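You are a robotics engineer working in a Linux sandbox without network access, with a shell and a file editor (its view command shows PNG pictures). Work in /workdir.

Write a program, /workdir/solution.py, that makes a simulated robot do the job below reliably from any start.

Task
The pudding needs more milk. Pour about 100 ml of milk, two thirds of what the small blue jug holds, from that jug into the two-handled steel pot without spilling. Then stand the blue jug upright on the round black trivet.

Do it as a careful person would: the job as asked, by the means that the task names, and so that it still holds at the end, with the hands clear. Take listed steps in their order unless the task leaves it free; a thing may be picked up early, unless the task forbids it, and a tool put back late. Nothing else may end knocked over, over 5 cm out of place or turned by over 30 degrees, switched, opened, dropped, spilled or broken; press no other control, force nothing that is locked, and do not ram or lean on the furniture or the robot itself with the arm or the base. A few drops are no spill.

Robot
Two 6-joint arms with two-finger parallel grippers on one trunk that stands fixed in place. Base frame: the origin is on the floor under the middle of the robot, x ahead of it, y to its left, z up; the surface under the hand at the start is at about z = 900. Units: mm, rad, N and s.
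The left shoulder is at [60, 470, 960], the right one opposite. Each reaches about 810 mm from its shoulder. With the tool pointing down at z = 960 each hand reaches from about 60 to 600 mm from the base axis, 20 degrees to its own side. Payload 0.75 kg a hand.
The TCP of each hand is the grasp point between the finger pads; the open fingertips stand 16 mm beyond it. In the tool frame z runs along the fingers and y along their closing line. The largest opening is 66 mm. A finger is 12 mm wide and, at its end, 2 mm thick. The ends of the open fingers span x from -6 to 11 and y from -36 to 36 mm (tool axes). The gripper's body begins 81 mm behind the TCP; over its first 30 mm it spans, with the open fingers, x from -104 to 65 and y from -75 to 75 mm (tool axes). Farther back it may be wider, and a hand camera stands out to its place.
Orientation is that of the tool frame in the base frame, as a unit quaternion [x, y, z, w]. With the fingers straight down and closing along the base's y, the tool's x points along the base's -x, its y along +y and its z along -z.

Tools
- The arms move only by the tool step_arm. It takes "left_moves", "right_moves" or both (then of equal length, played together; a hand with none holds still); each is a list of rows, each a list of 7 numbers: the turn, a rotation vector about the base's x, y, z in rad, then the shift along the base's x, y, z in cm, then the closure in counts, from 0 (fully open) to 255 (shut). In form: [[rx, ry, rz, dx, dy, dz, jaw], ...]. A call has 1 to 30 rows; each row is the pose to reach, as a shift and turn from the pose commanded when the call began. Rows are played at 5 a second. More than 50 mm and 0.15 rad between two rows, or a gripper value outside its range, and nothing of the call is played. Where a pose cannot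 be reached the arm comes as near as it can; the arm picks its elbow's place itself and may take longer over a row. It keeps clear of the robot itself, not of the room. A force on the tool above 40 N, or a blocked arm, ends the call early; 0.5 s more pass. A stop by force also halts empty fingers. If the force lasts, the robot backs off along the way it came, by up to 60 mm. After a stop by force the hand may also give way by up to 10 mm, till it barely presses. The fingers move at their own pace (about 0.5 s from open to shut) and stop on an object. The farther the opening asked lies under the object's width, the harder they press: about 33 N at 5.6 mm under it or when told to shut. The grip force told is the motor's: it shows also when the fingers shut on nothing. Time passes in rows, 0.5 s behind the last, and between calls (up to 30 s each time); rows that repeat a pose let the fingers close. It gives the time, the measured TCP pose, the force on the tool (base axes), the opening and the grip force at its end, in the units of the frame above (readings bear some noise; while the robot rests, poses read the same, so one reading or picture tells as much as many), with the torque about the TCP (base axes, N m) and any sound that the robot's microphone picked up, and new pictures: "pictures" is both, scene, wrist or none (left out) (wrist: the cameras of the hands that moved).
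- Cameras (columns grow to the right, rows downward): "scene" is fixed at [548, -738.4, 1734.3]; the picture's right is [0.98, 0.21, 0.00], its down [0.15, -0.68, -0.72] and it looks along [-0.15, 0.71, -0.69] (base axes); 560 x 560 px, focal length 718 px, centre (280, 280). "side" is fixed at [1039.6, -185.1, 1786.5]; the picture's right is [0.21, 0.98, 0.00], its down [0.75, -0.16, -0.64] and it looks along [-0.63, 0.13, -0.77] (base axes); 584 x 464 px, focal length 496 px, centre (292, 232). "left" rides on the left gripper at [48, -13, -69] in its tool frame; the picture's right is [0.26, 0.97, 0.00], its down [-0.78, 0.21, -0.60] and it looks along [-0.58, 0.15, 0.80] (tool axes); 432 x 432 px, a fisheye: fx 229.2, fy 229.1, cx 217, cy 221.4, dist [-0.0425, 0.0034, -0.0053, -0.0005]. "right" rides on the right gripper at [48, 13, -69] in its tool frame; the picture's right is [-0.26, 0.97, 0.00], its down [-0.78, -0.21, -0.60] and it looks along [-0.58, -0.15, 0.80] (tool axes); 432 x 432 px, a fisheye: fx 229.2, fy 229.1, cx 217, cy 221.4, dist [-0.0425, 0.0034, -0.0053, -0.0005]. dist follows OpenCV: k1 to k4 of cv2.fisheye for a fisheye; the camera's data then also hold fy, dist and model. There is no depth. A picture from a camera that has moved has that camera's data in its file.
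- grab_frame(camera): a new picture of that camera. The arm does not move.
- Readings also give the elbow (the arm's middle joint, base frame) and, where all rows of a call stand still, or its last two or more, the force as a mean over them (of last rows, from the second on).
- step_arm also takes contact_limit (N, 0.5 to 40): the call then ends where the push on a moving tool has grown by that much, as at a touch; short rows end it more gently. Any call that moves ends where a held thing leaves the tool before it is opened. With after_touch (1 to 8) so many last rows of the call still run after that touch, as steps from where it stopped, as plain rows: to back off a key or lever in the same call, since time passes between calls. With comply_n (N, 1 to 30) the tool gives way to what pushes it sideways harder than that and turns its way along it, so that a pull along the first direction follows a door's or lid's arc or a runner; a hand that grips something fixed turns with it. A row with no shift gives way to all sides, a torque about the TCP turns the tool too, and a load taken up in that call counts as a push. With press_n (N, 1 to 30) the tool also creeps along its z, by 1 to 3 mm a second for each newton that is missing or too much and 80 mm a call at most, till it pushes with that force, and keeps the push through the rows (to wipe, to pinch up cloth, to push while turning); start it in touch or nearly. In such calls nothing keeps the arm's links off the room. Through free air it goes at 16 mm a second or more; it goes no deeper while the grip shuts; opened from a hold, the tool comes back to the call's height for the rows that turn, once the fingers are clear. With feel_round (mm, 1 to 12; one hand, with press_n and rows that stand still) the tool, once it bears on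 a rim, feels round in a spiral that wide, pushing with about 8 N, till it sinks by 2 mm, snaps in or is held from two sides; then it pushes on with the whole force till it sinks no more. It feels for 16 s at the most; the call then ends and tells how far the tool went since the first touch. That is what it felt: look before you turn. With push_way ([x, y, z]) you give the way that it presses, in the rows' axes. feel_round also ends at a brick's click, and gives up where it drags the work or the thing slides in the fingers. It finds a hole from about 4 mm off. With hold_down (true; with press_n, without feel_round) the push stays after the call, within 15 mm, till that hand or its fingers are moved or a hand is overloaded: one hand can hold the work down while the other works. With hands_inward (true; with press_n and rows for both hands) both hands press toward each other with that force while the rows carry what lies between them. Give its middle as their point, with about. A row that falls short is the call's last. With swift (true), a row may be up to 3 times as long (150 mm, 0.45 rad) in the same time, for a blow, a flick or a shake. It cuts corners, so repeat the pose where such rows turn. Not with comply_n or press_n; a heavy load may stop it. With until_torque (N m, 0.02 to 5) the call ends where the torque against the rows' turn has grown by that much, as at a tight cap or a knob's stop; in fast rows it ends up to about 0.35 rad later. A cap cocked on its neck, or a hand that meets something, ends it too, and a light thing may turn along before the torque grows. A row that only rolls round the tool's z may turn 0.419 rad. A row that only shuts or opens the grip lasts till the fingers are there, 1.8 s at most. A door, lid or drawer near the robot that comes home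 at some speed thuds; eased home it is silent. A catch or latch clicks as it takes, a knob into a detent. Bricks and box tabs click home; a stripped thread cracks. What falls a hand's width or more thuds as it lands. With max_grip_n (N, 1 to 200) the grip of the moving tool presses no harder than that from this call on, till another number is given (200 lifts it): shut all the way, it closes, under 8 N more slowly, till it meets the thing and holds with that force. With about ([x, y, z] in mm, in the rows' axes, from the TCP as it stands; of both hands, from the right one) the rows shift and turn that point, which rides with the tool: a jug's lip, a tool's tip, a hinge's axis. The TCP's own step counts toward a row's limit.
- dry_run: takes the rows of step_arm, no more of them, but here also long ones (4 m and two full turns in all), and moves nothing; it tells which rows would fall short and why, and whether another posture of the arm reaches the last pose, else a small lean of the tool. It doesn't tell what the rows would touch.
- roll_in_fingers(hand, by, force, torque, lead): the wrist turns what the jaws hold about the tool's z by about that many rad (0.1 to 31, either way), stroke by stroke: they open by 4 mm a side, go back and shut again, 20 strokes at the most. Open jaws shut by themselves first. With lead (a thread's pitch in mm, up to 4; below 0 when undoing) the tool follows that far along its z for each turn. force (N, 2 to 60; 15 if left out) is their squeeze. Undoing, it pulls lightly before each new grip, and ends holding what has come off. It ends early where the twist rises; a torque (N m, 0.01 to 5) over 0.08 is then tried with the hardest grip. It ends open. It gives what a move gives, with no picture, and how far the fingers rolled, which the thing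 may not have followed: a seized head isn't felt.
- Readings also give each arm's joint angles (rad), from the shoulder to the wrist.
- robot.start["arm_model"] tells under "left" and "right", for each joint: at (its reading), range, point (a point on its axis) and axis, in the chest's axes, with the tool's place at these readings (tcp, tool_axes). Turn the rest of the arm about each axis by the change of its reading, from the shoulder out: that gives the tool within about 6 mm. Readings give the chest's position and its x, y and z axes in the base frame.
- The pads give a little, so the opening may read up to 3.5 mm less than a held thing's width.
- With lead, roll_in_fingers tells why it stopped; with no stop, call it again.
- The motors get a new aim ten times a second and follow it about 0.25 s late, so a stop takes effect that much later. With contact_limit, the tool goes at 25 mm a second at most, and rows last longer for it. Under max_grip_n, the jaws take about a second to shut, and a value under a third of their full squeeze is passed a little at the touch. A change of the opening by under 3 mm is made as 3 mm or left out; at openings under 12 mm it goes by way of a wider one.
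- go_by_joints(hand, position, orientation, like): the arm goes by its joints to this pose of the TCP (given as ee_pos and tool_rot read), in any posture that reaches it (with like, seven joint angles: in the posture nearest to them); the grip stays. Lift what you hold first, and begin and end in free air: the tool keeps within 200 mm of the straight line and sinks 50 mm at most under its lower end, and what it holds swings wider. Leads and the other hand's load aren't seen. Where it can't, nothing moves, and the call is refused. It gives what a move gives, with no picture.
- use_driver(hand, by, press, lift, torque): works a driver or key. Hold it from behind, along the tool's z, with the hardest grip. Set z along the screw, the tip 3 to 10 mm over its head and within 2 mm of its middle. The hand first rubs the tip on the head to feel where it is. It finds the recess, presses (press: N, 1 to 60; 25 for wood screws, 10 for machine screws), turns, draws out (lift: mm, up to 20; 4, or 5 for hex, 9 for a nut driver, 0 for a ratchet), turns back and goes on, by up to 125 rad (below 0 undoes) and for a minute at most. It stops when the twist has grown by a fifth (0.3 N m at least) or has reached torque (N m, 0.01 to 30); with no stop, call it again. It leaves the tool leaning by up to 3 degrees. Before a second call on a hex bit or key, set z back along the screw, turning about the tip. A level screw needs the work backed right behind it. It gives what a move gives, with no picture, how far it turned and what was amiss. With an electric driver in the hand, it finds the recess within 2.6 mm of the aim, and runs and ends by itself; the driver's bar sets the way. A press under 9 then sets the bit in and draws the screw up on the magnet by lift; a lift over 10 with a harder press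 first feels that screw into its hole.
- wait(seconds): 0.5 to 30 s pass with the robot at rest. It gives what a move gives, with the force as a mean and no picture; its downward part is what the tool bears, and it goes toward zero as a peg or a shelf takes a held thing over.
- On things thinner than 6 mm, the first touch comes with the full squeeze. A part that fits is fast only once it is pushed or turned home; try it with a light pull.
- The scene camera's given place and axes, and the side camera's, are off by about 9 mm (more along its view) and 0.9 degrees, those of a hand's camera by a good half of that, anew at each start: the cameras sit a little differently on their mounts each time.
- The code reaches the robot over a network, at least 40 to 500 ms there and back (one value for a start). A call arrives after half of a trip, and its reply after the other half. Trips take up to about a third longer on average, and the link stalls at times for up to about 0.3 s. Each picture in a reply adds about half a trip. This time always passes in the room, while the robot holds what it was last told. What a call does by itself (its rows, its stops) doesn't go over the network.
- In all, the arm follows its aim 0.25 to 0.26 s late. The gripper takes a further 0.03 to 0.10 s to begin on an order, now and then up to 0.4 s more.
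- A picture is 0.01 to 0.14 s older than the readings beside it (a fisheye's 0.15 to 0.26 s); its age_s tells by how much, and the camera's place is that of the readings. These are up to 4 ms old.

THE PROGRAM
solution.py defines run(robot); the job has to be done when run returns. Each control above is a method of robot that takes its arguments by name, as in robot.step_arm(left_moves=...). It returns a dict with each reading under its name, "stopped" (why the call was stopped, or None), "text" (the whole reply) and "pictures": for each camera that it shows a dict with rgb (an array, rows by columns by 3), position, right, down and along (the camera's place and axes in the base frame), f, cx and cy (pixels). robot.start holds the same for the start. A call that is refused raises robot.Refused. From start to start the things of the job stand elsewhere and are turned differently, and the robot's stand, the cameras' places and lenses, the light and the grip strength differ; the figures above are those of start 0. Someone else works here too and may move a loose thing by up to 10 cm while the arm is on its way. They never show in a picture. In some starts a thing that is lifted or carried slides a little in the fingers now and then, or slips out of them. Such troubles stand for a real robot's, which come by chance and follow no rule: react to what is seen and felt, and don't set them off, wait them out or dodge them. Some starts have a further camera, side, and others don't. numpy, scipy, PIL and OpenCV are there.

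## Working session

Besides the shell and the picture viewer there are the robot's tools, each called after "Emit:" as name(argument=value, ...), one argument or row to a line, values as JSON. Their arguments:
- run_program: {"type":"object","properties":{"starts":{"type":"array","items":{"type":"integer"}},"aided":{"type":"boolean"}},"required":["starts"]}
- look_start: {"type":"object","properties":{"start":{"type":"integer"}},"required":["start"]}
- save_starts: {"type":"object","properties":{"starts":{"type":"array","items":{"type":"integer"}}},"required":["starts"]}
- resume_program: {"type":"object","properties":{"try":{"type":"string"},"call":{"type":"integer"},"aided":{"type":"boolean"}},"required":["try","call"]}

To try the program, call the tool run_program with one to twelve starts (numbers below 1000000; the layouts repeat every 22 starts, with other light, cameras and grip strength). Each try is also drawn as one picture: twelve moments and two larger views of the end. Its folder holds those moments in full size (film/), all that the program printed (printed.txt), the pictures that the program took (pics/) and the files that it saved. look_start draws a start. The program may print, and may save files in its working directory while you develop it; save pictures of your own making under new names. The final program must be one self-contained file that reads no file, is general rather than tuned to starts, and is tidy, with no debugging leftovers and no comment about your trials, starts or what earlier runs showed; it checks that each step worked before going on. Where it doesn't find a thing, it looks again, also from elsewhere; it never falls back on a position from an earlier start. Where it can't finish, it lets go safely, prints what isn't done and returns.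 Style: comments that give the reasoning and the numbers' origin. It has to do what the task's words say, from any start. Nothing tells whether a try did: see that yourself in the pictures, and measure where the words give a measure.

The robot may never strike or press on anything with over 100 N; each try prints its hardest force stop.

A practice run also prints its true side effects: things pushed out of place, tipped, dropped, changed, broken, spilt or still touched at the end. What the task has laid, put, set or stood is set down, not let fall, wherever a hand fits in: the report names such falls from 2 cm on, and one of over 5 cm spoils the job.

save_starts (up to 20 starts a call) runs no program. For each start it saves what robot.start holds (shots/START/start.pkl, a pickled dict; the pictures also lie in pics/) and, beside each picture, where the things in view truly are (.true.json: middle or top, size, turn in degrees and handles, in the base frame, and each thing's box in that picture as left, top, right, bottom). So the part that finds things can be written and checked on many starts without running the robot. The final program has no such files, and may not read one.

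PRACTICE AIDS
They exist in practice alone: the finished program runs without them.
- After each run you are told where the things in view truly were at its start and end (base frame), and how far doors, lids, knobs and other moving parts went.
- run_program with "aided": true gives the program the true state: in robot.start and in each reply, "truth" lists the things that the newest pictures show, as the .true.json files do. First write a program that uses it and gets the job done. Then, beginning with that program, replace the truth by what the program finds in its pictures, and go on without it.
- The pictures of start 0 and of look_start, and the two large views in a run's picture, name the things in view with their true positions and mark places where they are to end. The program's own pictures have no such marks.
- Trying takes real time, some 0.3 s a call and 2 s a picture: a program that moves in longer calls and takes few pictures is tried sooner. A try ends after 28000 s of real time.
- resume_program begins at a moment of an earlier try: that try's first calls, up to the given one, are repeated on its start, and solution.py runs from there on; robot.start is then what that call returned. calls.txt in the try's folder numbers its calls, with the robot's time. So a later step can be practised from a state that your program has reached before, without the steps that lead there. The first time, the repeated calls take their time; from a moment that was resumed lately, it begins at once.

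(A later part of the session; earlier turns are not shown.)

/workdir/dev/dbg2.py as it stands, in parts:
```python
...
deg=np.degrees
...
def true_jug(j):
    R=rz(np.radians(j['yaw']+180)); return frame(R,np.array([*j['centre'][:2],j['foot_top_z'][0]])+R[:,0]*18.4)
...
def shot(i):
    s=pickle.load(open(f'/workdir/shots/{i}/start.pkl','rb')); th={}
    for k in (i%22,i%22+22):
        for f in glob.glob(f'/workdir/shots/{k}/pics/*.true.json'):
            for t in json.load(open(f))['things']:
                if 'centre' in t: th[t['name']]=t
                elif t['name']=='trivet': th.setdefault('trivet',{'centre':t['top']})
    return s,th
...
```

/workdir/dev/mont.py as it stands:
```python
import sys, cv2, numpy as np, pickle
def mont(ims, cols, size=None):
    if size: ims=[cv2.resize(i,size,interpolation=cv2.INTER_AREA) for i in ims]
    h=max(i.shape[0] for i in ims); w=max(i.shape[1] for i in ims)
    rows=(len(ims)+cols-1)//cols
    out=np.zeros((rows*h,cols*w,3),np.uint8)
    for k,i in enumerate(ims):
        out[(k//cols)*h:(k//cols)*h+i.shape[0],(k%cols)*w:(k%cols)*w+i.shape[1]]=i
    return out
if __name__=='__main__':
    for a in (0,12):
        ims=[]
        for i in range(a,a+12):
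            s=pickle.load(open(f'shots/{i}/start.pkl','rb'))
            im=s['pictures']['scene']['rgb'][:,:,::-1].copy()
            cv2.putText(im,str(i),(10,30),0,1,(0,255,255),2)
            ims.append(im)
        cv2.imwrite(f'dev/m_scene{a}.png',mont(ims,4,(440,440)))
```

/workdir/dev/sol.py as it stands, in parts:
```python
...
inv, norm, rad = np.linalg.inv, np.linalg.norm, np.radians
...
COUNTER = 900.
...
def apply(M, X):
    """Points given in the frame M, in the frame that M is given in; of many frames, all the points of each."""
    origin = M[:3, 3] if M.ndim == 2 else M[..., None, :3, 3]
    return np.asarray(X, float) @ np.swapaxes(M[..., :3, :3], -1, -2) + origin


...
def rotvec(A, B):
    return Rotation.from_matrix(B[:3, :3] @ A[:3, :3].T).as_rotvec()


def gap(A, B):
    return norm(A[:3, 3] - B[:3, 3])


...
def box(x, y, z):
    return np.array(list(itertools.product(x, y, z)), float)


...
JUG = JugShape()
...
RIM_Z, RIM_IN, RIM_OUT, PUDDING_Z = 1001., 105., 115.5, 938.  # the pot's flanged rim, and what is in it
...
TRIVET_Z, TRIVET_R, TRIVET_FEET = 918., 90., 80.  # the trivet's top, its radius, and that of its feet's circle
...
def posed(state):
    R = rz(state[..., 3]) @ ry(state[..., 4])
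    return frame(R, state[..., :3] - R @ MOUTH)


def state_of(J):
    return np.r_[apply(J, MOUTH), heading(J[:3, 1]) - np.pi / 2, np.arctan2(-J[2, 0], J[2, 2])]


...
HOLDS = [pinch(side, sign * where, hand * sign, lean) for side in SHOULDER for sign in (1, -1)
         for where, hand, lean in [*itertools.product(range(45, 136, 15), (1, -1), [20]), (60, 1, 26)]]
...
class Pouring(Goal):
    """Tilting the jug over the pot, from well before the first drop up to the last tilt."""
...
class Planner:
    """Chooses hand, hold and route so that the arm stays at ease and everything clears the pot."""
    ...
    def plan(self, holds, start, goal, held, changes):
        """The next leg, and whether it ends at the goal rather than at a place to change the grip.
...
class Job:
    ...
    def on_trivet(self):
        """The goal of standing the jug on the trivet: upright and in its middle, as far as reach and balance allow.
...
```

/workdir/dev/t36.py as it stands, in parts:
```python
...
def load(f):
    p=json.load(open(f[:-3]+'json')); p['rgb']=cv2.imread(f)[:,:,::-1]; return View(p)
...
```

```bash
cd /workdir/dev; cat p1_base.py
```

```text
"""Pours 100 ml of milk from the blue jug into the steel pot and stands the jug on the trivet.

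The jaws (66 mm) hardly span the jug, and it swivels when held by neck or handle, so a hand pinches its
wall, one finger inside and well above the milk. The amount follows from the jug's tilt. The arms misread
that by several degrees, so the idle hand's camera measures it against the kitchen's straight edges.
Where no one grip reaches both the jug and its goal, the jug is stood on the counter in between and
gripped anew.

Lengths are in mm, angles in rad, poses are 4 x 4 matrices. The jug's frame has its origin in the middle
of the foot, z up and x toward the spout.
"""
import copy
import itertools
from collections import namedtuple

import cv2
import numpy as np
from scipy.interpolate import CubicSpline
from scipy.ndimage import map_coordinates
from scipy.spatial.transform import Rotation

inv, norm, rad = np.linalg.inv, np.linalg.norm, np.radians
UP = np.array([0., 0., 1.])
FLAT = np.array([1., 1., 0.])
COUNTER = 900.
AREA = (180, 800), (-350, 480)  # x and y of the part of the counter that the arms can work on


class Hitch(Exception):
    """A step did not work as planned; looking again and planning anew may mend it."""


class Stuck(Exception):
    """The job cannot be finished."""


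# ------------------------------------------------------------------------------------------------ poses
def spin(a, i, j):
    a = np.asarray(a, float)
    R = np.zeros(a.shape + (3, 3)) + np.eye(3)
    R[..., i, i] = R[..., j, j] = np.cos(a)
    R[..., j, i], R[..., i, j] = np.sin(a), -np.sin(a)
    return R


def rx(a):
    return spin(a, 1, 2)


def ry(a):
    return spin(a, 2, 0)


def rz(a):
    return spin(a, 0, 1)


def turn(v):
    return cv2.Rodrigues(np.asarray(v, float))[0]


def frame(R=np.eye(3), p=(0, 0, 0)):
    M = np.zeros(np.broadcast_shapes(R.shape[:-2], np.shape(p)[:-1]) + (4, 4))
    M[..., :3, :3], M[..., :3, 3], M[..., 3, 3] = R, p, 1
    return M


def shifted(M, d):
    return frame(M[..., :3, :3], M[..., :3, 3] + d)


def backed(M, d):
    """The tool's pose drawn back along the fingers."""
    return M @ frame(p=[0, 0, -d])


def apply(M, X):
    """Points given in the frame M, in the frame that M is given in; of many frames, all the points of each."""
    origin = M[:3, 3] if M.ndim == 2 else M[..., None, :3, 3]
    return np.asarray(X, float) @ np.swapaxes(M[..., :3, :3], -1, -2) + origin


def pivoted(M, R, point):
    return frame(R, point - R @ point) @ M


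def rotvec(A, B):
    return Rotation.from_matrix(B[:3, :3] @ A[:3, :3].T).as_rotvec()


def gap(A, B):
    return norm(A[:3, 3] - B[:3, 3])


def blend(A, B, t):
    return frame(turn(t * rotvec(A, B)) @ A[:3, :3], (1 - t) * A[:3, 3] + t * B[:3, 3])


def tilt(J):
    return np.arccos(np.clip(J[2, 2], -1, 1))


def heading(v):
    return np.arctan2(v[..., 1], v[..., 0])


def level(a):
    return np.stack([np.cos(a), np.sin(a), 0 * a], -1)


def wrap(a):
    return (a + np.pi) % (2 * np.pi) - np.pi


def unit(v):
    return v / norm(v, axis=-1, keepdims=True)


def box(x, y, z):
    return np.array(list(itertools.product(x, y, z)), float)


# ------------------------------------------------------------------------------------------------- arms
# Links and joint ranges as robot.start["arm_model"] gives them. The upper arm has a 60 mm crank.
UPPER, CRANK, FORE, HAND = np.hypot(300, 60), np.arctan2(60, 300), 300., 200.
SHOULDER = {'left': np.array([60., 470., 960.]), 'right': np.array([60., -470., 960.])}
SENSE = {'left': -1, 'right': 1}
LOW = np.array([-2.96, -1.81, 0.04, -2.96, -1.83, -2.96])
HIGH = np.array([2.96, 1.22, 3.10, 2.96, 2.19, 2.96])
STICK = np.array([3, 15, 6, 4.5, 5.5, 4]) * 1e-3  # measured: how far friction leaves each joint behind its aim
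# The wrist can get 606 mm from the shoulder, but from here on the elbow's friction reads as 30 N and more,
# close to the 40 N that stop the arm.
REACH = 565.
OPEN, AJAR, SHUT = 0, 150, 255  # jaw counts; ajar is 27 mm, 12 mm to either side of the jug's wall
# Corners of the hand in the tool frame, as the pictures show it: finger rail, camera, motor block and wrist.
HAND_HULL = np.r_[box((-30, 35), (-75, 0, 75), (-100, -70)), box((40, 65), (-25, 25), (-88, -62)),
                  box((-104, -40), (-25, 25), (-140, -95)), box((-35, 35), (-35, 35), (-230, -130))]
OPEN_HULL = np.r_[HAND_HULL, box((-6, 11), (-36, 36), (16,))]
ALOFT = 1050.  # an empty hand travels 3 cm above the tallest thing near it, the jug on the trivet


def nearest(place):
    return min(SHOULDER, key=lambda side: norm(SHOULDER[side] - place))


def forward(q, side):
    s = SENSE[side]
    Z = rz(s * q[0])
    F = Z @ ry(q[1] + q[2])
    R = F @ rz(s * q[3]) @ ry(q[4]) @ rz(s * q[5])
    return frame(R, SHOULDER[side] + UPPER * (Z @ ry(q[1] + CRANK))[:, 2] + FORE * F[:, 2] + HAND * R[:, 2])


def wrist(M, side):
    return M[..., :3, 3] - HAND * M[..., :3, 2] - SHOULDER[side]


def inverse(M, side):
    """Joint angles for one or many tool poses, with the elbow up and the wrist bent as at the start."""
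    s, w = SENSE[side], wrist(M, side)
    d, line = np.minimum(norm(w, axis=-1), UPPER + FORE - 1), np.arccos(unit(w)[..., 2])
    upper = line - np.arccos(np.clip((UPPER ** 2 + d * d - FORE ** 2) / (2 * UPPER * d), -1, 1))
    fore = line + np.arccos(np.clip((FORE ** 2 + d * d - UPPER ** 2) / (2 * FORE * d), -1, 1))
    Q = ry(-fore) @ rz(-heading(w)) @ M[..., :3, :3]
    return np.stack([s * heading(w), upper - CRANK, fore - upper + CRANK, s * heading(Q[..., 2]),
                     np.arccos(np.clip(Q[..., 2, 2], -1, 1)), s * np.arctan2(Q[..., 2, 1], -Q[..., 2, 0])], -1)


def ease(M, side):
    """The room that the arm has to spare at these tool poses, in mm; 0.1 rad count as 15 mm, a lack threefold.

    A wrist that is straight within 0.33 rad spins its two roll joints wildly, and a wrist folded with the
    camera block toward the forearm would bring the two together.
    """
    q = inverse(M, side)
    fold = 2.1 + 0.4 * np.minimum(np.cos(q[..., 5]), 0) - q[..., 4]
    joints = np.minimum(np.minimum(q - LOW, HIGH - q).min(-1) - 0.12, np.minimum(q[..., 4] - 0.33, fold))
    room = np.minimum(REACH - norm(wrist(M, side), axis=-1), 150 * joints)
    return np.where(room < 0, 3, 1) * room


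class Arm:
    """Moves one arm so that its readings, not just its orders, arrive where they should."""

    def __init__(self, robot, side):
        self.robot, self.side, self.reply, self.jaw = robot, side, robot.start, OPEN
        self.order = self.pose  # the pose that the robot was last told; rows count from it
        self.aim = self.joints
        self.way = np.zeros(6)  # the sense in which each joint moved last

    @property
    def joints(self):
        return np.delete(self.reply[self.side + '_joint angles'], 2)  # the third of the seven readings is fixed

    @property
    def pose(self):
        return forward(self.joints, self.side)

    @property
    def opening(self):
        return self.reply[self.side + '_gripper_width']

    def toward(self, place):
        """The heading from a place to this arm's shoulder."""
        return heading(SHOULDER[self.side] - place)

    def send(self, orders):
        rows = [[*rotvec(self.order, M), *(M[:3, 3] - self.order[:3, 3]) / 10, self.jaw] for M in orders]
        try:
            self.reply = self.robot.step_arm(**{self.side + '_moves': np.array(rows).tolist()}, pictures='none')
        except self.robot.Refused as refusal:
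            raise Hitch(f'a move was refused: {refusal}') from refusal
        if self.reply['stopped'] or 'out of reach' in self.reply['text']:
            self.order, self.way = self.pose, np.zeros(6)
            raise Hitch(self.reply['stopped'] or f'the {self.side} arm fell short of its way')
        self.order = orders[-1]

    def sag(self):
        """By how much the joints hang behind their orders, friction aside."""
        if abs(inverse(self.order, self.side) - self.joints).max() > 0.15:
            self.order = self.pose
        return inverse(self.order, self.side) - self.joints - STICK * self.way

    def lead(self, path, sag):
        """The orders that take the joints through path: ahead of it by the sag and by the friction."""
        q, orders = self.aim, []
        for goal in path:
            moving = abs(goal - q) > 1e-3
            self.way, q = np.where(moving, np.sign(goal - q), self.way), np.where(moving, goal, q)
            orders.append(forward(goal + sag + STICK * self.way, self.side))
        self.aim = path[-1]
        return orders

    def follow(self, path, rows=14):
        """Runs through joint angles, one set a row. The sag changes on the way, so it is read anew in between."""
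        for part in np.array_split(path, -(-len(path) // rows)):
            self.aim = self.joints
            orders = self.lead(part, self.sag())
            self.send(orders + orders[-1:])

    def trace(self, poses, step=12., twist=0.06):
        """Goes straight from pose to pose, by at most step and twist a row."""
        poses = [self.pose, *poses]
        along = np.cumsum([0] + [max(gap(A, B) / step, norm(rotvec(A, B)) / twist, 1e-3)
                                 for A, B in zip(poses, poses[1:])])
        at = np.interp(np.linspace(0, along[-1], int(along[-1]) + 2)[1:], along, np.arange(len(poses)))
        index = np.minimum(at.astype(int), len(poses) - 2)
        path = inverse(np.array([blend(poses[i], poses[i + 1], t - i) for i, t in zip(index, at)]), self.side)
        if abs(np.diff([self.joints, *path], axis=0)).max() > 1.:
            raise Hitch(f'the {self.side} wrist would have to flip')
        self.follow(path)

    def swing(self, M):
        """Takes the empty hand to a pose joint by joint, which needs no care for the wrist, arching if it would dip."""
        q0, q1, t = self.joints, inverse(M, self.side), np.linspace(0, 1, 21)[:, None]
        for arch in np.arange(0, 0.7, 0.05):
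            path = q0 + t * (q1 - q0) - arch * np.sin(np.pi * t) * np.eye(6)[1]
            poses = np.array([forward(q, self.side) for q in path])
            lowest = apply(poses, OPEN_HULL)[..., 2].min(1)
            if lowest.min() > min(lowest[0], lowest[-1], ALOFT) - 3:
                break
        rows = 20 * max(max(gap(A, B) / 24, norm(rotvec(A, B)) / 0.085) for A, B in zip(poses, poses[1:]))
        self.follow(CubicSpline(t[:, 0], path)(np.linspace(0, 1, int(rows) + 2)[1:]), rows=25)

    def settle(self, within):
        for _ in range(3):
            if gap(self.pose, forward(self.aim, self.side)) > within:
                self.follow(self.aim[None])

    def grip(self, jaw):
        self.jaw = jaw
        self.send([self.order] * 6)  # the fingers need 0.5 s and may begin 0.5 s late

    def touch_down(self, most):
        """Lowers the hand in 4 mm steps till it stops following, then takes the push off again.

        Friction drowns a light touch in the force reading. But the arm gives about 1 mm for each newton,
        so three steps of which it makes less than one mean that the load stands, under some 10 N.
        """
        start, sag, self.aim = self.pose, self.sag(), self.joints
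        heights = [start[2, 3]]
        for depth in np.arange(4, most, 4):
            self.send(self.lead([inverse(shifted(start, -depth * UP), self.side)], sag) * 2)
            heights.append(self.pose[2, 3])
            if len(heights) > 4 and heights[-4] - heights[-1] < 4:
                self.send([forward(self.joints + sag, self.side)] * 2)
                return
        raise Hitch('found nothing to stand the jug on')


# ---------------------------------------------------------------------------------------------- cameras
class View:
    """A picture with its camera. free is 1 where the picture shows the room rather than the robot."""

    def __init__(self, picture, pose=None):
        self.rgb = np.asarray(picture['rgb'])
        u, _, vt = np.linalg.svd(np.array([picture['right'], picture['down'], picture['along']], float).T)
        self.pose = frame(u @ vt, picture['position']) if pose is None else pose
        self.f = np.array([picture['f'], picture.get('fy', picture['f'])], float)
        self.c = np.array([picture['cx'], picture['cy']], float)
        self.k = np.r_[picture['dist'][::-1], 1.] if picture.get('model') == 'fisheye' else None
        self.soft = cv2.GaussianBlur(self.rgb.astype(np.float32), (0, 0), 0.7)
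        self.grey = np.log(self.soft.mean(2) + 10)  # as a logarithm, contrasts do not depend on the light
        self.blue = self.soft[..., 2] - self.soft[..., 0]
        self.free = np.ones(self.blue.shape, np.uint8)

    def at(self, pose):
        other = copy.copy(self)
        other.pose = pose
        return other

    def within(self, M):
        """The same view, given in the frame M."""
        return self.at(inv(M) @ self.pose)

    def without(self, mask):
        other = copy.copy(self)
        other.free = self.free & (mask == 0)
        return other

    @property
    def eye(self):
        return self.pose[:3, 3]

    def scale(self, X):
        """Pixels per mm at a place."""
        return self.f[0] / norm(X - self.eye)

    def project(self, X):
        Q = (np.asarray(X, float) - self.eye) @ self.pose[:3, :3]
        if self.k is None:
            return Q[..., :2] / np.maximum(Q[..., 2:], 1.) * self.f + self.c
        r = np.hypot(Q[..., :1], Q[..., 1:2]) + 1e-9
        t = np.arctan2(r, Q[..., 2:])
        return t * np.polyval(self.k, np.minimum(t, 1.3) ** 2) * Q[..., :2] / r * self.f + self.c

    def ray(self, uv):
        m = (np.asarray(uv, float) - self.c) / self.f
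        t = r = norm(m, axis=-1, keepdims=True) + 1e-9
        for _ in range(8):
            t = np.arctan(r) if self.k is None else r / np.polyval(self.k, np.minimum(t, 1.3) ** 2)
        return np.concatenate([np.sin(t) * m / r, np.cos(t)], -1) @ self.pose[:3, :3].T

    def on_plane(self, uv, z):
        d = self.ray(uv)
        return self.eye + d * (z - self.eye[2]) / np.minimum(d[..., 2:], -1e-6)

    def covered(self, X):
        """The pixels that a convex thing with these corners covers."""
        corners = self.project(X.reshape(-1, 3)).astype(np.int32)
        return cv2.fillConvexPoly(np.zeros_like(self.free), cv2.convexHull(corners), 1)

    def shows(self, uv):
        return map_coordinates(self.free, [uv[..., 1], uv[..., 0]], order=0) > 0


def sample(image, uv):
    return map_coordinates(image, [uv[..., 1], uv[..., 0]], order=1, mode='nearest')


def summit(values):
    """Where each row has its greatest value, to a fraction of an index, and that value."""
    i, k = np.arange(len(values)), np.argmax(values[:, 1:-1], 1) + 1
    a, b, c = values[i, k - 1], values[i, k], values[i, k + 1]
    return k + np.clip(0.5 * (a - c) / np.minimum(a - 2 * b + c, -1e-6), -1, 1), b


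def steepest(image, uv, normal, reach):
    """Where along each normal the image falls fastest: the offset in pixels, and the fall over 2 pixels."""
    s = np.arange(-reach - 1.5, reach + 1.51, 0.5)
    profile = sample(image, uv[:, None] + s[None, :, None] * normal[:, None])
    k, fall = summit(profile[:, :-4] - profile[:, 4:])
    return s[2] + 0.5 * k, fall


def improve(x, offsets, misses, weights, spread):
    """One Gauss-Newton step that moves offsets(x) by misses; spread says how far x may stray from 0."""
    here = offsets(x)
    D = np.stack([(offsets(x + 1e-4 * e) - here) / 1e-4 for e in np.eye(len(x))], 1)
    prior = 1 / np.array(spread, float) ** 2
    return x + np.linalg.solve(D.T @ (weights[:, None] * D) + np.diag(prior), D.T @ (weights * misses) - prior * x)


def straight_edges(view):
    """For each straight edge in the picture, the normal of its plane through the camera, and its length in pixels."""
    root = cv2.resize(np.sqrt(view.rgb.astype(np.float32).mean(2)), None, fx=2, fy=2, interpolation=cv2.INTER_CUBIC)
    detector = cv2.createLineSegmentDetector(cv2.LSD_REFINE_STD, 0.6, 0.8, 1.)
    ends = detector.detect(np.uint8(root.clip(0) * 255 / root.max()))[0]
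    ends = np.zeros((0, 2, 2)) if ends is None else ends.reshape(-1, 2, 2) / 2 - 0.25
    inner, length = view.without(cv2.dilate(1 - view.free, np.ones((7, 7)))), norm(ends[:, 0] - ends[:, 1], axis=1)
    keep = (length > 8) & inner.shows(ends).all(1) & inner.shows(ends.mean(1))
    rays = view.ray(ends[keep])
    return np.c_[unit(np.cross(rays[:, 0], rays[:, 1])), length[keep]]


def plumb(lines):
    """The turn that sets a view right: counter, tiles, hob and cartons are upright and square with the robot.

    The plane of an edge that runs along an axis holds that axis. Other edges lose weight as the tolerance
    shrinks from the arms' 5 degrees to what the edge's length allows.
    """
    R, length = np.eye(3), lines[:, 3:]
    for wide in (0.08, 0.06, 0.04, 0.03, 0.02, 0.01, 0.005, 0, 0, 0):
        miss, spread = lines[:, :3] @ R.T, np.sqrt(wide ** 2 + 0.006 ** 2 + length ** -3)
        weight = (length if wide > 0.015 else 1) / (spread + miss ** 2 / 4 / spread) ** 2
        weight = (weight * (abs(miss) < abs(miss).min(1, keepdims=True) + 0.01)).reshape(-1, 1)
        D = np.cross(miss[:, None], np.eye(3)).reshape(-1, 3)
        R = turn(-np.linalg.solve(D.T @ (weight * D) + 100 * np.eye(3), D.T @ (weight * miss.reshape(-1, 1)))) @ R
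    return R


def nominal_mount(side):
    """A hand's camera in the tool frame, as the task gives it."""
    s = -SENSE[side]
    u, _, vt = np.linalg.svd(np.array([[0.2562 * s, 0.9666, 0], [-0.7755, 0.2058 * s, -0.597],
                                       [-0.5772, 0.1527 * s, 0.8022]]).T)
    return frame(u @ vt, [47.8, -12.6 * s, -69.8])


# A finger in the tool frame, y counted outward from its pad, as measured in the hands' pictures:
# three straight edges of its outline, and its girth as z, least x, greatest x and thickness.
FINGER_EDGES = np.array([[[7.76, 3.68, 12.43], [16.17, 21.76, -29.45]],
                         [[-26.0, 6.47, -47.95], [-5.09, 0.7, 9.54]],
                         [[-3.27, 0.1, 14.06], [3.44, 0, 16.37]]])
FINGER_GIRTH = np.array([[-62, -30, 24, 36], [-44, -26, 24, 36], [-30, -21, 19, 24], [17, -7, 9, 5]], float)


def finger_outline(view):
    """Points on the outline of the open fingers and their outward normals in the picture."""
    X, N = [], []
    for s in (1, -1):
        for (a, b), n in zip(FINGER_EDGES, (14, 22, 5)):
            P = (np.linspace(a, b, n) + [0, 33, 0]) * [1, s, 1]
            t = unit(np.gradient(view.project(P), axis=0))
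            X.append(P)
            N.append(s * np.stack([t[:, 1], -t[:, 0]], 1))
    return np.concatenate(X), np.concatenate(N)


def find_mount(pictures, side):
    """The camera's true place on the hand, from the dark, open fingers, and the share of their outline found.

    Only the background differs between the pictures, so the brightest of them at each pixel shows the
    fingers best.
    """
    bright = np.max([cv2.GaussianBlur(np.asarray(p['rgb'], np.float32).mean(2), (0, 0), 0.6) for p in pictures], 0)
    root = cv2.GaussianBlur(np.sqrt(bright + 4), (0, 0), 0.6)
    home = nominal_mount(side)
    view = View(pictures[0], home)

    def mounted(x):
        return view.at(frame(turn(x[:3]) @ home[:3, :3], home[:3, 3] + x[3:]))

    X, N = finger_outline(view)
    shifts = box(*[np.arange(-18, 18.1, 1.5)] * 3)  # over three times the mount's stated error
    uv = view.project(X - shifts[:, None])
    outside, inside = sample(root, uv + 4 * N), sample(root, uv - 4 * N)
    score = (np.clip(outside - inside, -1, 3) - np.clip(inside - 9, 0, 2)).mean(1) - 0.001 * (shifts ** 2).sum(1)
    x = np.r_[0, 0, 0, shifts[score.argmax()]]
    for reach in (6, 5, 4, 3, 2, 2, 2):
        X, N = finger_outline(mounted(x))
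        miss, rise = steepest(-bright, mounted(x).project(X), N, reach)
        x = improve(x, lambda x: (mounted(x).project(X) * N).sum(1), miss,
                    4 * (rise > 15) / (1 + (4 * miss / reach) ** 2) ** 2, [0.006] * 3 + [5] * 3)
    return mounted(x).pose, ((abs(miss) < 0.7) & (rise > 15)).reshape(2, -1).mean(1).min()


def finger_mask(view, opening):
    """The pixels that the fingers cover, for a view given in their tool frame."""
    mask = np.zeros(view.blue.shape, np.uint8)
    z = np.linspace(-62, 17, 20)
    x0, x1, y = (np.interp(z, FINGER_GIRTH[:, 0], FINGER_GIRTH[:, k]) for k in (1, 2, 3))
    t = np.linspace(0, 1, 4)[:, None]
    P = np.concatenate([np.stack(np.broadcast_arrays(x, t * (y + 1) - 1 + opening / 2, z), -1) for x in (x0, x1)])
    for s in (1, -1):
        uv = view.project(P * [1, s, 1]).astype(np.int32)
        for k in range(len(z) - 1):
            cv2.fillConvexPoly(mask, cv2.convexHull(uv[:, k:k + 2].reshape(-1, 2)), 1)
    return mask
```

```bash
cd /workdir/runs/042_start230; ls . pics film; cat calls.txt; cat printed.txt; for f in pics/0[23]*_left.json; do python -c "
import json,sys
d=json.load(open('$f')); print('$f', {k:v for k,v in d.items() if k in ('position','along','age_s')})"; done
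```

```text
.:
calls.txt
film
film.png
pics
printed.txt
solution.py

film:
00_0s.png
01_6s.png
02_11s.png
03_29s.png
04_34s.png
05_43s.png
06_50s.png
07_58s.png
08_58s.png
09_74s.png
10_80s.png
11_88s.png

pics:
000_left.json
000_left.png
000_right.json
000_right.png
000_scene.json
000_scene.png
000_side.json
000_side.png
001_scene.json
001_scene.png
003_left.json
003_left.png
004_scene.json
004_scene.png
005_side.json
005_side.png
009_right.json
009_right.png
015_left.json
015_left.png
017_left.json
017_left.png
020_left.json
020_left.png
022_left.json
022_left.png
024_left.json
024_left.png
028_left.json
028_left.png
029_scene.json
029_scene.png
033_left.json
033_left.png
035_scene.json
035_scene.png
036_side.json
036_side.png
039_scene.json
039_scene.png
040_side.json
040_side.png
042_left.json
042_left.png
045_left.json
045_left.png
047_left.json
047_left.png
051_right.json
051_right.png
054_right.json
054_right.png
056_right.json
056_right.png
1 0.2 s grab_frame
2 4.6 s step_arm
3 4.9 s grab_frame
4 6.0 s grab_frame
5 7.0 s grab_frame
6 11.2 s step_arm
7 15.9 s step_arm
8 16.1 s grab_frame
9 21.6 s step_arm
10 25.4 s step_arm
11 28.9 s step_arm
12 29.2 s grab_frame
13 31.7 s step_arm
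14 31.9 s grab_frame
15 34.0 s step_arm
16 34.2 s grab_frame
17 36.1 s step_arm
18 36.4 s grab_frame
19 38.7 s step_arm
20 38.9 s grab_frame
21 40.8 s step_arm
22 42.0 s step_arm
23 42.2 s grab_frame
24 42.6 s grab_frame
25 46.6 s step_arm
26 50.2 s step_arm
27 50.4 s grab_frame
28 51.8 s step_arm
29 52.0 s grab_frame
30 52.7 s grab_frame
31 57.9 s step_arm
32 58.1 s grab_frame
33 58.8 s grab_frame
34 62.4 s step_arm
35 62.6 s grab_frame
36 65.5 s step_arm
37 65.7 s grab_frame
38 68.1 s step_arm
39 68.4 s grab_frame
40 73.6 s step_arm
41 76.7 s step_arm
42 77.0 s grab_frame
43 79.8 s step_arm
44 80.0 s grab_frame
45 82.4 s step_arm
46 82.6 s grab_frame
47 87.9 s step_arm
Hitch: stopped in row 11 (left hand): the held thing left the tool; the commanded pose is now the measured one.
Hitch: the jug has slipped out of the fingers.
Giving up: no camera shows the jug standing.
Not done: about 0 of 100 ml are poured.
Not done: the jug does not stand upright on the trivet.
pics/020_left.json {'position': [355.3, 221.4, 1055.7], 'along': [-0.3035, -0.7725, -0.5579], 'age_s': 0.169}
pics/022_left.json {'position': [349.7, 216.3, 1036.7], 'along': [-0.3042, -0.7727, -0.5572], 'age_s': 0.172}
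pics/024_left.json {'position': [349.3, 216.6, 1036.1], 'along': [-0.3018, -0.7738, -0.5568], 'age_s': 0.188}
pics/028_left.json {'position': [351.4, 213.2, 1054.2], 'along': [-0.3013, -0.7739, -0.557], 'age_s': 0.172}
pics/033_left.json {'position': [294.7, 224.2, 1096.6], 'along': [0.3215, -0.8198, -0.474], 'age_s': 0.157}
```

```bash
cd /workdir/dev; cat wrap.py; cat t8.py; cat t50.py; cat t29.py t30.py; cat ../shots/1000/pics/*scene*.true.json | head -c 3000
```

```text
# dev wrapper: logs every call and the Job's steps
import sys, os, time, pickle, traceback; sys.path.insert(0,'/workdir/dev')
import sol
from dbg2 import *
class Spy:
    def __init__(s,robot):
        s._r=robot; s.start=robot.start; s.Refused=robot.Refused; s.log=[('start',{},robot.start)]; s.f=open('log.txt','a'); s.truth={}; s.t=0; s.fmax=0; s.note(robot.start)
    def note(s,r):
        for t in r.get('truth',[]) or []:
            if 'centre' in t: s.truth[t['name']]=t
        s.t=r.get('time_s',s.t)
        for h in ('left','right'):
            if h+'_contact_force' in r: s.fmax=max(s.fmax,norm(r[h+'_contact_force']))
    def __getattr__(s,n):
        def call(*a,**k):
            r=getattr(s._r,n)(*a,**k); s.log.append((n,k,r)); s.note(r); return r
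        return call
    def say(s,*a): print(len(s.log)-1,f'{s.t:.0f}s',*a,file=s.f,flush=True)
    def save(s): pickle.dump(s.log,open('log.pkl','wb'))
def brief(x):
    if isinstance(x,sol.Leg): return f"Leg({x.merit:.0f} {x.hold and x.hold.side} {x.hold and show(x.hold.grasp)} to {None if x.keys is None else x.keys[-1]})"
    if isinstance(x,tuple): return '('+', '.join(brief(y) for y in x)+')'
    if isinstance(x,np.ndarray) and x.shape==(4,4): return show(x)
    if isinstance(x,np.ndarray) and x.shape==(3,3): return str(deg(Rotation.from_matrix(x).as_rotvec()))
    if isinstance(x,np.ndarray) and x.size>8: return f'array{x.shape}'
    if isinstance(x,(float,np.floating)): return f'{x:.3f}'
    return str(x)
def run(robot):
    R=Spy(robot); jobs=[]; depth=[0]
    def tap(owner,name,extra=None,top=False):
        f=getattr(owner,name)
        def g(*a,**k):
            depth[0]+=not isinstance(owner,type) and owner is sol
            try: r=f(*a,**k)
            except sol.Hitch as h: R.say('  !',name,h); raise
            finally: depth[0]-=not isinstance(owner,type) and owner is sol
            if depth[0]==0: R.say(name,brief(r),extra(*a) if extra else '')
            if name in ('look',): R.log[-1][2]['view']=(r.pose,a[0].mount,a[0].opening)
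            return r
        setattr(owner,name,g)
    def tj(j=None):
        t=R.truth.get('milk jug'); return '' if t is None else f"| true {t['centre']} yaw {t.get('yaw')} tilt {t.get('tilt')}"
    def mine(j): 
        if j.jug is None: return 'no jug'
        f,R.fmax=R.fmax,0
        return f"mid {apply(j.jug,[-18.4,0,50]).round()} yaw {deg(heading(-j.jug[:3,0])):.0f} tilt {deg(tilt(j.jug)):.1f} {tj()} F{f:.0f}"
    for n in ('fit_jug','refind_jug','find_jug','plumb','find_pot','find_trivet','find_mount','milk_level','find_bare','find_ears'): tap(sol,n)
    tap(sol.Planner,'plan')
    tap(sol.Job,'sight',lambda j,*a: mine(j)); tap(sol.Job,'gauge'); tap(sol.Job,'check_milk',lambda j: f'full {j.full:.0f} left {j.left:.0f} misread {deg(j.misread):.1f}')
    tap(sol.Job,'survey',lambda j: f"pot {j.pot} trivet {j.trivet} | {[R.truth.get(n,{}).get('centre') for n in ('steel pot','trivet')]}")
    tap(sol.Job,'check_hold',lambda j: f"{not j.slid} grasp {show(j.hold.grasp)} open {j.hand.opening} askew {deg(Rotation.from_matrix(j.hand.askew).as_rotvec())} {j.hand.offset} {mine(j)}")
    tap(sol.Job,'watch',lambda j,*w: f"deg {deg(state_of(j.jug)[4]):.1f} lip {(apply(j.jug,LIP)-j.pot).round()} askew {deg(Rotation.from_matrix(j.hand.askew).as_rotvec())} {j.hand.offset} {mine(j)}")
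    tap(sol.Arm,'touch_down',lambda h,m: f"{h.pose[:3,3]} {h.reply[h.side+'_contact_force']}")
    tap(sol.Hand,'face',lambda h,*a: f"{h.side} {show(h.pose)} ease {ease(h.pose,h.side):.0f}")
    look=sol.Hand.look
    def look2(h,*a,**k):
        v=look(h,*a,**k); R.log[-1][2]['view']=(v.pose,h.mount,h.opening); R.log[-1][2]['by']=sys._getframe(1).f_code.co_name; return v
    sol.Hand.look=look2
    hook=globals().get('HOOK')
    if hook: hook(R)
    t0=time.process_time()
    try: sol.run(R)
    except Exception: R.say(traceback.format_exc()); raise
    finally: R.say('cpu',round(time.process_time()-t0)); R.save()
from dbg2 import *
import time
def onto(trivet):
    j=Job.__new__(Job); j.trivet=trivet; j.tips=[]; j.counter_ends=[EDGE-8]; return j.on_trivet()
for i in map(int,sys.argv[1:]):
    s,th=shot(i); Jt=true_jug(th['milk jug'])
    EDGE=745+max(t['centre'][1] for f in glob.glob(f'/workdir/shots/{i%22}/pics/*.true.json')+glob.glob(f'/workdir/shots/{i%22+22}/pics/*.true.json') for t in json.load(open(f))['things'] if t['name']=='ramekin')
    pot=np.r_[th['steel pot']['centre'][:2],RIM_Z]; tr=np.r_[th['trivet']['centre'][:2],TRIVET_Z]; ears=rad(th['steel pot']['yaw'])
    bare=box(np.arange(pot[0]-290+56,500,6),np.arange(-150,250,6),[COUNTER])
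    t0=time.time(); P=Planner(pot,ears,tr,bare)
    msg=f"{i} d{norm((tr-SHOULDER['left'])[:2]):.0f}"
    st=state_of(Jt); holds=HOLDS; held=False
    for goal in (Pouring(pot,rad(54),rad(73)),onto(tr)):
        for n in range(5):
            leg,final=P.plan(holds,st,goal,held)
            if leg.hold is None: msg+=' NONE'; break
            g=leg.hold.grasp
            J=posed(np.r_[leg.path,between(leg.keys,4)]); M=J@g; e=ease(M,leg.hold.side); c=P.clearance(np.concatenate([apply(J, JUG.hull), apply(M, HAND_HULL)], 1)).min()
            msg+=f" [{leg.hold.side[0]} {leg.merit:.0f} e{e.min():.0f} w{deg(heading(g[:3,3])):.0f} l{deg(np.arccos(-g[2,2])):.0f} h{(norm(np.diff(leg.path[:,:3],axis=0),axis=1)*(leg.path[1:,2]>1045)).sum():.0f} {leg.keys[-1,:2].round() if not(final and isinstance(goal,Pouring)) else 'POUR'}]"
            if final: st=leg.keys[0]; holds=[leg.hold._replace(cost=0)]; held=True; break
            st=leg.keys[-1]; holds=HOLDS; held=False
    print(msg,round(time.time()-t0,1),leg.hold and (posed(leg.keys[-1])[:2,3]-tr[:2]).round(),deg(leg.keys[-1,4]).round(),flush=True)
# planner over the layouts, with the jug at several headings: with and without the two-stop estimate
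from dbg2 import *
import sol, time
from multiprocessing import Pool
def plan1(self, holds, start, goal, held, n):
    best = self.direct(holds, start, goal, held)
    if best.merit >= 0 or not len(self.stops): return best, True
    change, final, merit = PLENTY + 18, True, best.merit
    onward = np.array([self.direct(HOLDS, stop, goal).merit for stop in self.stops])-change
    for stop, rest in sorted(zip(self.stops, onward), key=lambda pair: -pair[1]):
        if PLENTY + rest > merit + 2:
            leg = self.direct(holds, start, Standing(stop[None]), held)
            if leg.merit + rest > merit: best, final, merit = leg, False, leg.merit + rest
    return best, final
def job(i):
    s,th=shot(i); Jt=true_jug(th['milk jug'])
    EDGE=745+max(t['centre'][1] for f in glob.glob(f'/workdir/shots/{i%22}/pics/*.true.json')+glob.glob(f'/workdir/shots/{i%22+22}/pics/*.true.json') for t in json.load(open(f))['things'] if t['name']=='ramekin')
    pot=np.r_[th['steel pot']['centre'][:2],RIM_Z]; tr=np.r_[th['trivet']['centre'][:2],TRIVET_Z]; ears=rad(th['steel pot']['yaw'])
    j=Job.__new__(Job); j.trivet=tr; j.tips=[]; j.counter_ends=[EDGE-8]
    bare=box(np.arange(pot[0]-290+56,500,6),np.arange(-150,250,6),[COUNTER]); P=Planner(pot,ears,tr,bare); res=[]
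    for name,f in (("two",Planner.plan),):
        t0=time.time(); msg=f'{i:2} {name}'; st=state_of(Jt); holds=HOLDS; held=False
        for goal in (Pouring(pot,rad(54),rad(73)),j.on_trivet()):
            for n in range(5):
                leg,final=f(P,holds,st,goal,held,n)
                if leg.hold is None: msg+=' NONE'; break
                msg+=f" {leg.hold.side[0]}{leg.merit:.0f}"+(' |' if final else '')
                if final: st=leg.keys[0]; holds=[leg.hold._replace(cost=0)]; held=True; break
                st=leg.keys[-1]; holds=HOLDS; held=False
        res.append(f'{msg:45} {time.time()-t0:.0f}s')
    return '   '.join(res)
if __name__=='__main__':
    with Pool(2) as p:
        for r in p.imap(job,range(22)): print(r,flush=True)
# independent look at the milk level in the pictures of unlogged runs
from dbg2 import *
import os
from multiprocessing import Pool
def one(d):
    res=[]
    for f in sorted(glob.glob(d+'/pics/*_left.png')+glob.glob(d+'/pics/*_right.png')):
        p=json.load(open(f[:-3]+'json')); p['rgb']=cv2.imread(f)[:,:,::-1]; side='left' if 'left' in f else 'right'
        v=View(p); aim=v.eye+190*v.pose[:3,:3]@rx(rad(18))[:,2]
        if abs(aim[2]-1009)>45 or f.endswith(('000_left.png','000_right.png')): continue
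        m=shifted(nominal_mount(side),[4,0,-7]); y,x=(np.indices(v.free.shape)-v.c[::-1,None,None])/v.f[0]
        v=v.without(finger_mask(v.at(m),66)|(np.hypot(x,y)>1)|(y>0.63))
        J,s=find_jug(v,COUNTER)
        if J is None or s<0.6: continue
        J,s=fit_jug(v,J)
        if norm(apply(J,MOUTH)-aim)>70 or tilt(J)>0.25: continue
        h=milk_level(v,J); local=v.within(J)
        pts=None if h is None else apply(J,rings(PROFILE([h])-WALL,[h],heading(-local.eye)+np.linspace(-.7,.7,5))[0])
        im=overlay(v,None,z=2,pts=pts); c=((v.project(apply(J,88*UP))+.5)*2).astype(int)
        im=np.pad(im,((100,100),(105,105),(0,0)))[c[1]:c[1]+200,c[0]:c[0]+210].copy()
        ml=None if h is None else round(float(np.interp(h,*LEVELS)))
        cv2.putText(im,f"{d.split('start')[-1]} #{os.path.basename(f)[:3]} {ml}",(5,16),0,0.5,(0,255,255),2); res.append((os.path.basename(f)[:3],ml,im))
    return d,res
if __name__=='__main__':
    ds=sorted(sum((glob.glob(f'/workdir/runs/{a}*') for a in sys.argv[1:]),[])); ims=[]
    for d,res in Pool(4).map(one,ds):
        print(d.split('/')[-1],[(a,b) for a,b,_ in res]); ims+=[r[2] for r in res]
    out(ims,6)
from dbg2 import *
ims=[]
for d in sorted(sum((glob.glob(f'/workdir/runs/{a}*') for a in sys.argv[1:]),[])):
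    im=cv2.imread(sorted(glob.glob(d+'/film/*.png'))[-1]); im=(255*(im/255.)**0.7).astype('uint8'); w=im.shape[0]; im=im[:,(im.shape[1]-w)//2:][:,:w]; im=cv2.resize(im,(400,400),interpolation=cv2.INTER_AREA)
    cv2.putText(im,d.split('start')[-1],(5,22),0,0.7,(0,255,255),2); ims.append(im)
out(ims,4)
{"time_s": 0.0, "things": [{"name": "milk jug", "centre": [340.0, 128.0, 950.0], "size": [115.0, 75.0, 100.0], "yaw": -122.0, "tilt": 0, "foot_top_z": [900.0, 1000.0], "handles": [[312.0, 82.0, 964.0]], "box": [333, 257, 385, 305]}, {"name": "steel pot", "centre": [530.0, -20.0, 951.0], "size": [313.0, 231.0, 101.0], "yaw": -90.0, "tilt": 0, "foot_top_z": [900.0, 1001.0], "box": [199, 292, 365, 415]}, {"name": "trivet", "top": [578.0, 297.0, 918.0], "size": [122.0, 122.0], "yaw": -59.0}, {"name": "ramekin", "centre": [597.0, -475.0, 932.0], "size": [90.0, 88.0, 46.0], "yaw": -53.0, "tilt": 0, "foot_top_z": [909.0, 955.0], "box": [14, 354, 70, 405]}, {"name": "ramekin", "centre": [597.0, -345.0, 932.0], "size": [90.0, 88.0, 46.0], "yaw": -90.0, "tilt": 0, "foot_top_z": [909.0, 955.0], "box": [83, 357, 136, 409]}, {"name": "ramekin", "centre": [597.0, -605.0, 932.0], "size": [90.0, 88.0, 46.0], "yaw": -16.0, "tilt": 0, "foot_top_z": [909.0, 955.0], "box": [0, 363, 6, 389]}, {"name": "trivet", "centre": [578.0, 297.0, 909.0], "size": [180.0, 180.0, 18.0], "yaw": -59.0, "tilt": 0, "foot_top_z": [900.0, 918.0], "box": [398, 353, 494, 444]}, {"name": "wooden tray", "centre": [662.0, -475.0, 931.0], "size": [460.0, 310.0, 62.0], "yaw": -90.0, "tilt": 0, "foot_top_z": [900.0, 962.0], "handles": [[662.0, -250.0, 956.0], [662.0, -699.0, 956.0]], "box": [0, 333, 173, 515]}]}
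```

View /workdir/runs/042_start230/film.png

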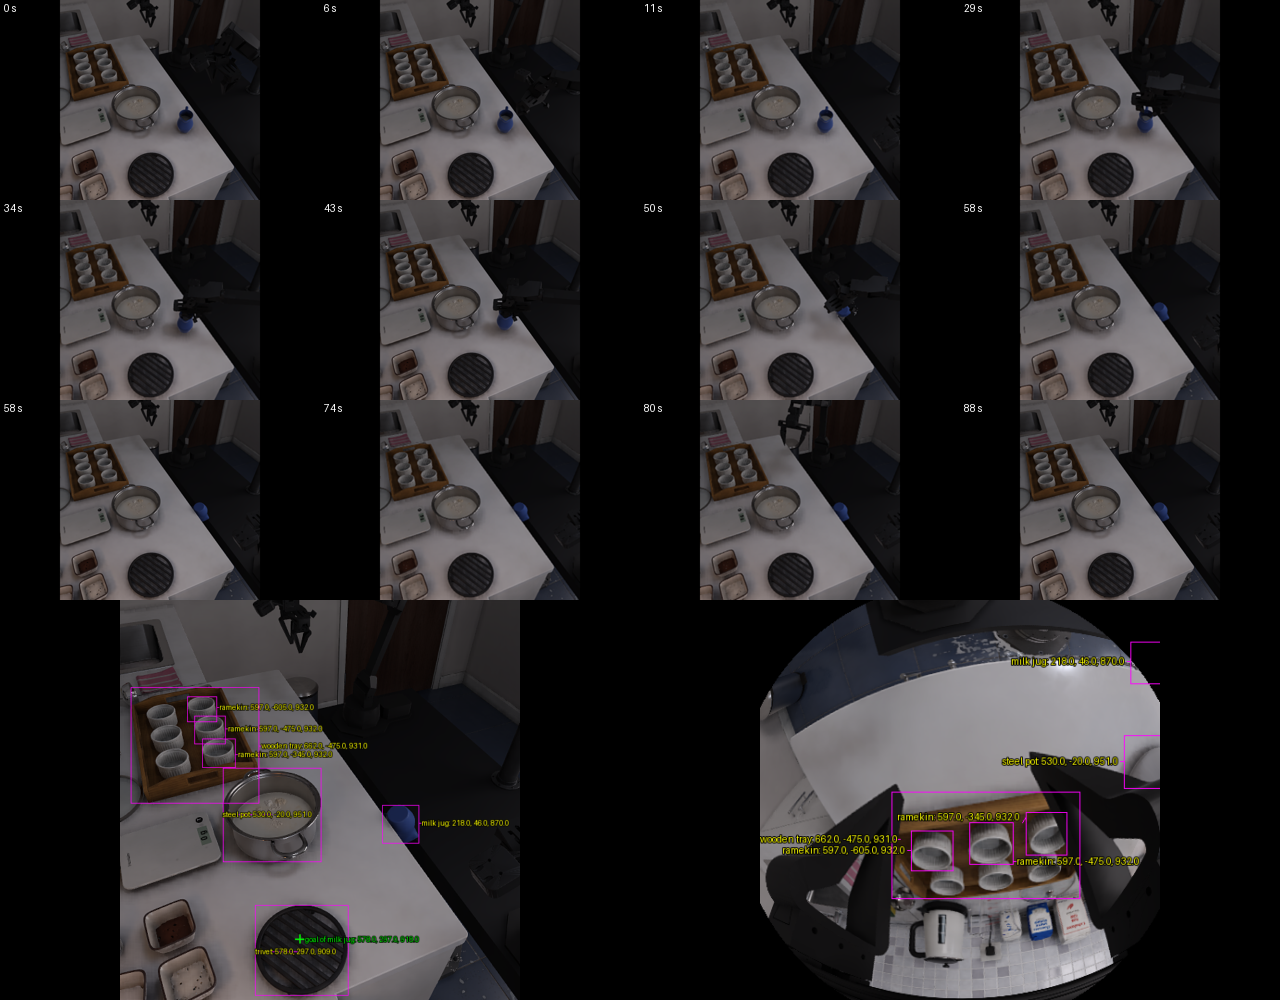

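```bash
cd /workdir/dev; cat > t53.py <<'EOF'
# planner over the layouts: for each leg the seconds carried low / high, and the nearest approach of the foot to the front edge
from dbg2 import *
import sol, time
from multiprocessing import Pool
def stats(leg,edge):
    p=leg.path; J=posed(p); M=J@leg.hold.grasp
    rows=np.array([max(gap(A,B)/7,norm(rotvec(A,B))/0.05) for A,B in zip(M,M[1:])]); sec=rows/5
    foot=apply(J,JUG.hull)[...,2].min(1)-COUNTER; mid=(foot[1:]+foot[:-1])/2
    return sec.sum(),(sec*(mid>45)).sum(),J[:,0,3].min()-edge,deg(p[-1,3]-p[0,3])
def job(i):
    s,th=shot(i); Jt=true_jug(th['milk jug'])
    EDGE=745+max(t['centre'][1] for f in glob.glob(f'/workdir/shots/{i%22}/pics/*.true.json')+glob.glob(f'/workdir/shots/{i%22+22}/pics/*.true.json') for t in json.load(open(f))['things'] if t['name']=='ramekin')
    pot=np.r_[th['steel pot']['centre'][:2],RIM_Z]; tr=np.r_[th['trivet']['centre'][:2],TRIVET_Z]; ears=rad(th['steel pot']['yaw'])
    j=Job.__new__(Job); j.trivet=tr; j.tips=[]; j.counter_ends=[EDGE-8]
    bare=box(np.arange(pot[0]-290+56,500,6),np.arange(-150,250,6),[COUNTER]); P=Planner(pot,ears,tr,bare)
    t0=time.time(); msg=f'{i:2}'; st=state_of(Jt); holds=HOLDS; held=False; tot=np.zeros(2)
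    for goal in (Pouring(pot,rad(54),rad(73)),j.on_trivet()):
        for n in range(5):
            leg,final=P.plan(holds,st,goal,held,n)
            if leg.hold is None: msg+=' NONE'; break
            a,b,c,d=stats(leg,pot[0]-290); tot+=a,b
            msg+=f" [{leg.hold.side[0]}{leg.merit:.0f} {a:.0f}s/{b:.1f} e{c:.0f} {d:.0f}°]"+(' |' if final else '')
            if final: st=leg.keys[0]; holds=[leg.hold._replace(cost=0)]; held=True; break
            st=leg.keys[-1]; holds=HOLDS; held=False
    return f'{msg} {time.time()-t0:.0f}s',tot
if __name__=='__main__':
    T=0
    with Pool(2) as p:
        for r,t in p.imap(job,list(map(int,sys.argv[1:])) or range(22)): print(r,flush=True); T=T+t
    print(T)
EOF
python t53.py; nproc
```

```text
 0 [l19 5s/0.0 e56 -65°] [r20 9s/2.4 e56 3°] | [r20 8s/2.8 e56 27°] [l14 10s/0.0 e56 30°] | 2s
 1 [l20 4s/0.0 e56 -56°] [r19 10s/2.4 e56 5°] | [r17 10s/2.8 e56 -80°] [l13 12s/0.0 e56 0°] | 4s
 2 [r10 7s/5.3 e106 -30°] | [r14 10s/3.2 e56 -47°] [l15 10s/0.0 e56 -15°] | 2s
 3 [l20 8s/0.0 e49 -16°] [r19 9s/2.4 e56 6°] | [r18 9s/2.8 e56 -51°] [l17 11s/0.0 e56 -45°] | 3s
 4 [l19 12s/0.0 e56 -167°] [r19 9s/2.4 e56 -25°] | [r17 11s/2.8 e56 -50°] [l17 10s/0.0 e56 -30°] | 4s
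 5 [l11 7s/2.4 e122 15°] | [l10 10s/2.5 e122 58°] | 0s
 6 [l18 13s/0.0 e56 -182°] [r19 10s/2.4 e56 5°] | [r17 11s/2.8 e56 -50°] [l4 11s/0.0 e56 -15°] | 4s
 7 [l17 8s/0.0 e56 118°] [l17 3s/0.0 e56 45°] [r20 9s/2.5 e56 -1°] | [r3 10s/2.8 e56 -44°] [l-37 10s/0.0 e56 -30°] | 4s
 8 [r20 4s/0.0 e56 -57°] [r14 9s/3.1 e56 -48°] | [r14 10s/3.2 e56 -57°] [l17 9s/0.0 e56 -15°] | 8s
 9 [l0 7s/2.4 e112 66°] | [l-13 10s/2.6 e112 48°] | 2s
10 [l11 6s/2.4 e110 51°] | [l20 9s/2.5 e117 41°] | 0s
11 [l16 8s/0.0 e56 112°] [r12 10s/5.4 e56 32°] | [r14 10s/3.2 e56 -47°] [l17 9s/0.0 e56 -30°] | 9s
12 [l16 12s/0.0 e56 -169°] [r18 7s/3.0 e56 -41°] | [r16 9s/3.2 e56 -49°] [l4 10s/0.0 e56 -30°] | 5s
13 [l13 10s/0.0 e56 -141°] [r20 9s/2.4 e56 -12°] | [r4 9s/2.9 e56 -48°] [l-23 10s/0.0 e56 -30°] | 3s
14 [l16 8s/0.0 e56 114°] [r12 10s/5.4 e56 32°] | [r15 10s/3.3 e56 13°] [l15 10s/0.0 e56 45°] | 9s
15 [l11 6s/2.4 e114 32°] | [l15 9s/2.5 e117 41°] | 0s
16 [l15 13s/0.0 e56 -183°] [r14 10s/3.0 e56 -32°] | [r15 10s/3.2 e56 -58°] [l16 10s/0.0 e56 -60°] | 8s
17 [l20 6s/0.0 e56 26°] [r19 10s/2.4 e56 5°] | [r17 11s/2.8 e56 -50°] [l14 10s/0.0 e56 -15°] | 4s
18 [l19 5s/0.0 e56 68°] [l-6 8s/2.4 e56 2°] | [l-16 10s/2.6 e87 28°] | 4s
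19 [l20 7s/0.0 e47 -25°] [r19 10s/2.4 e56 5°] | [r19 9s/2.8 e56 10°] [l20 10s/0.0 e56 0°] | 4s
20 [l20 5s/0.0 e56 -10°] [r14 9s/3.0 e56 -48°] | [r15 9s/3.1 e56 -87°] [l5 11s/0.0 e56 15°] | 8s
21 [l16 7s/0.0 e56 104°] [r17 11s/2.4 e56 35°] | [r17 11s/2.8 e56 -50°] [l14 11s/0.0 e56 -45°] | 4s
[718.11 128.14]
2
```

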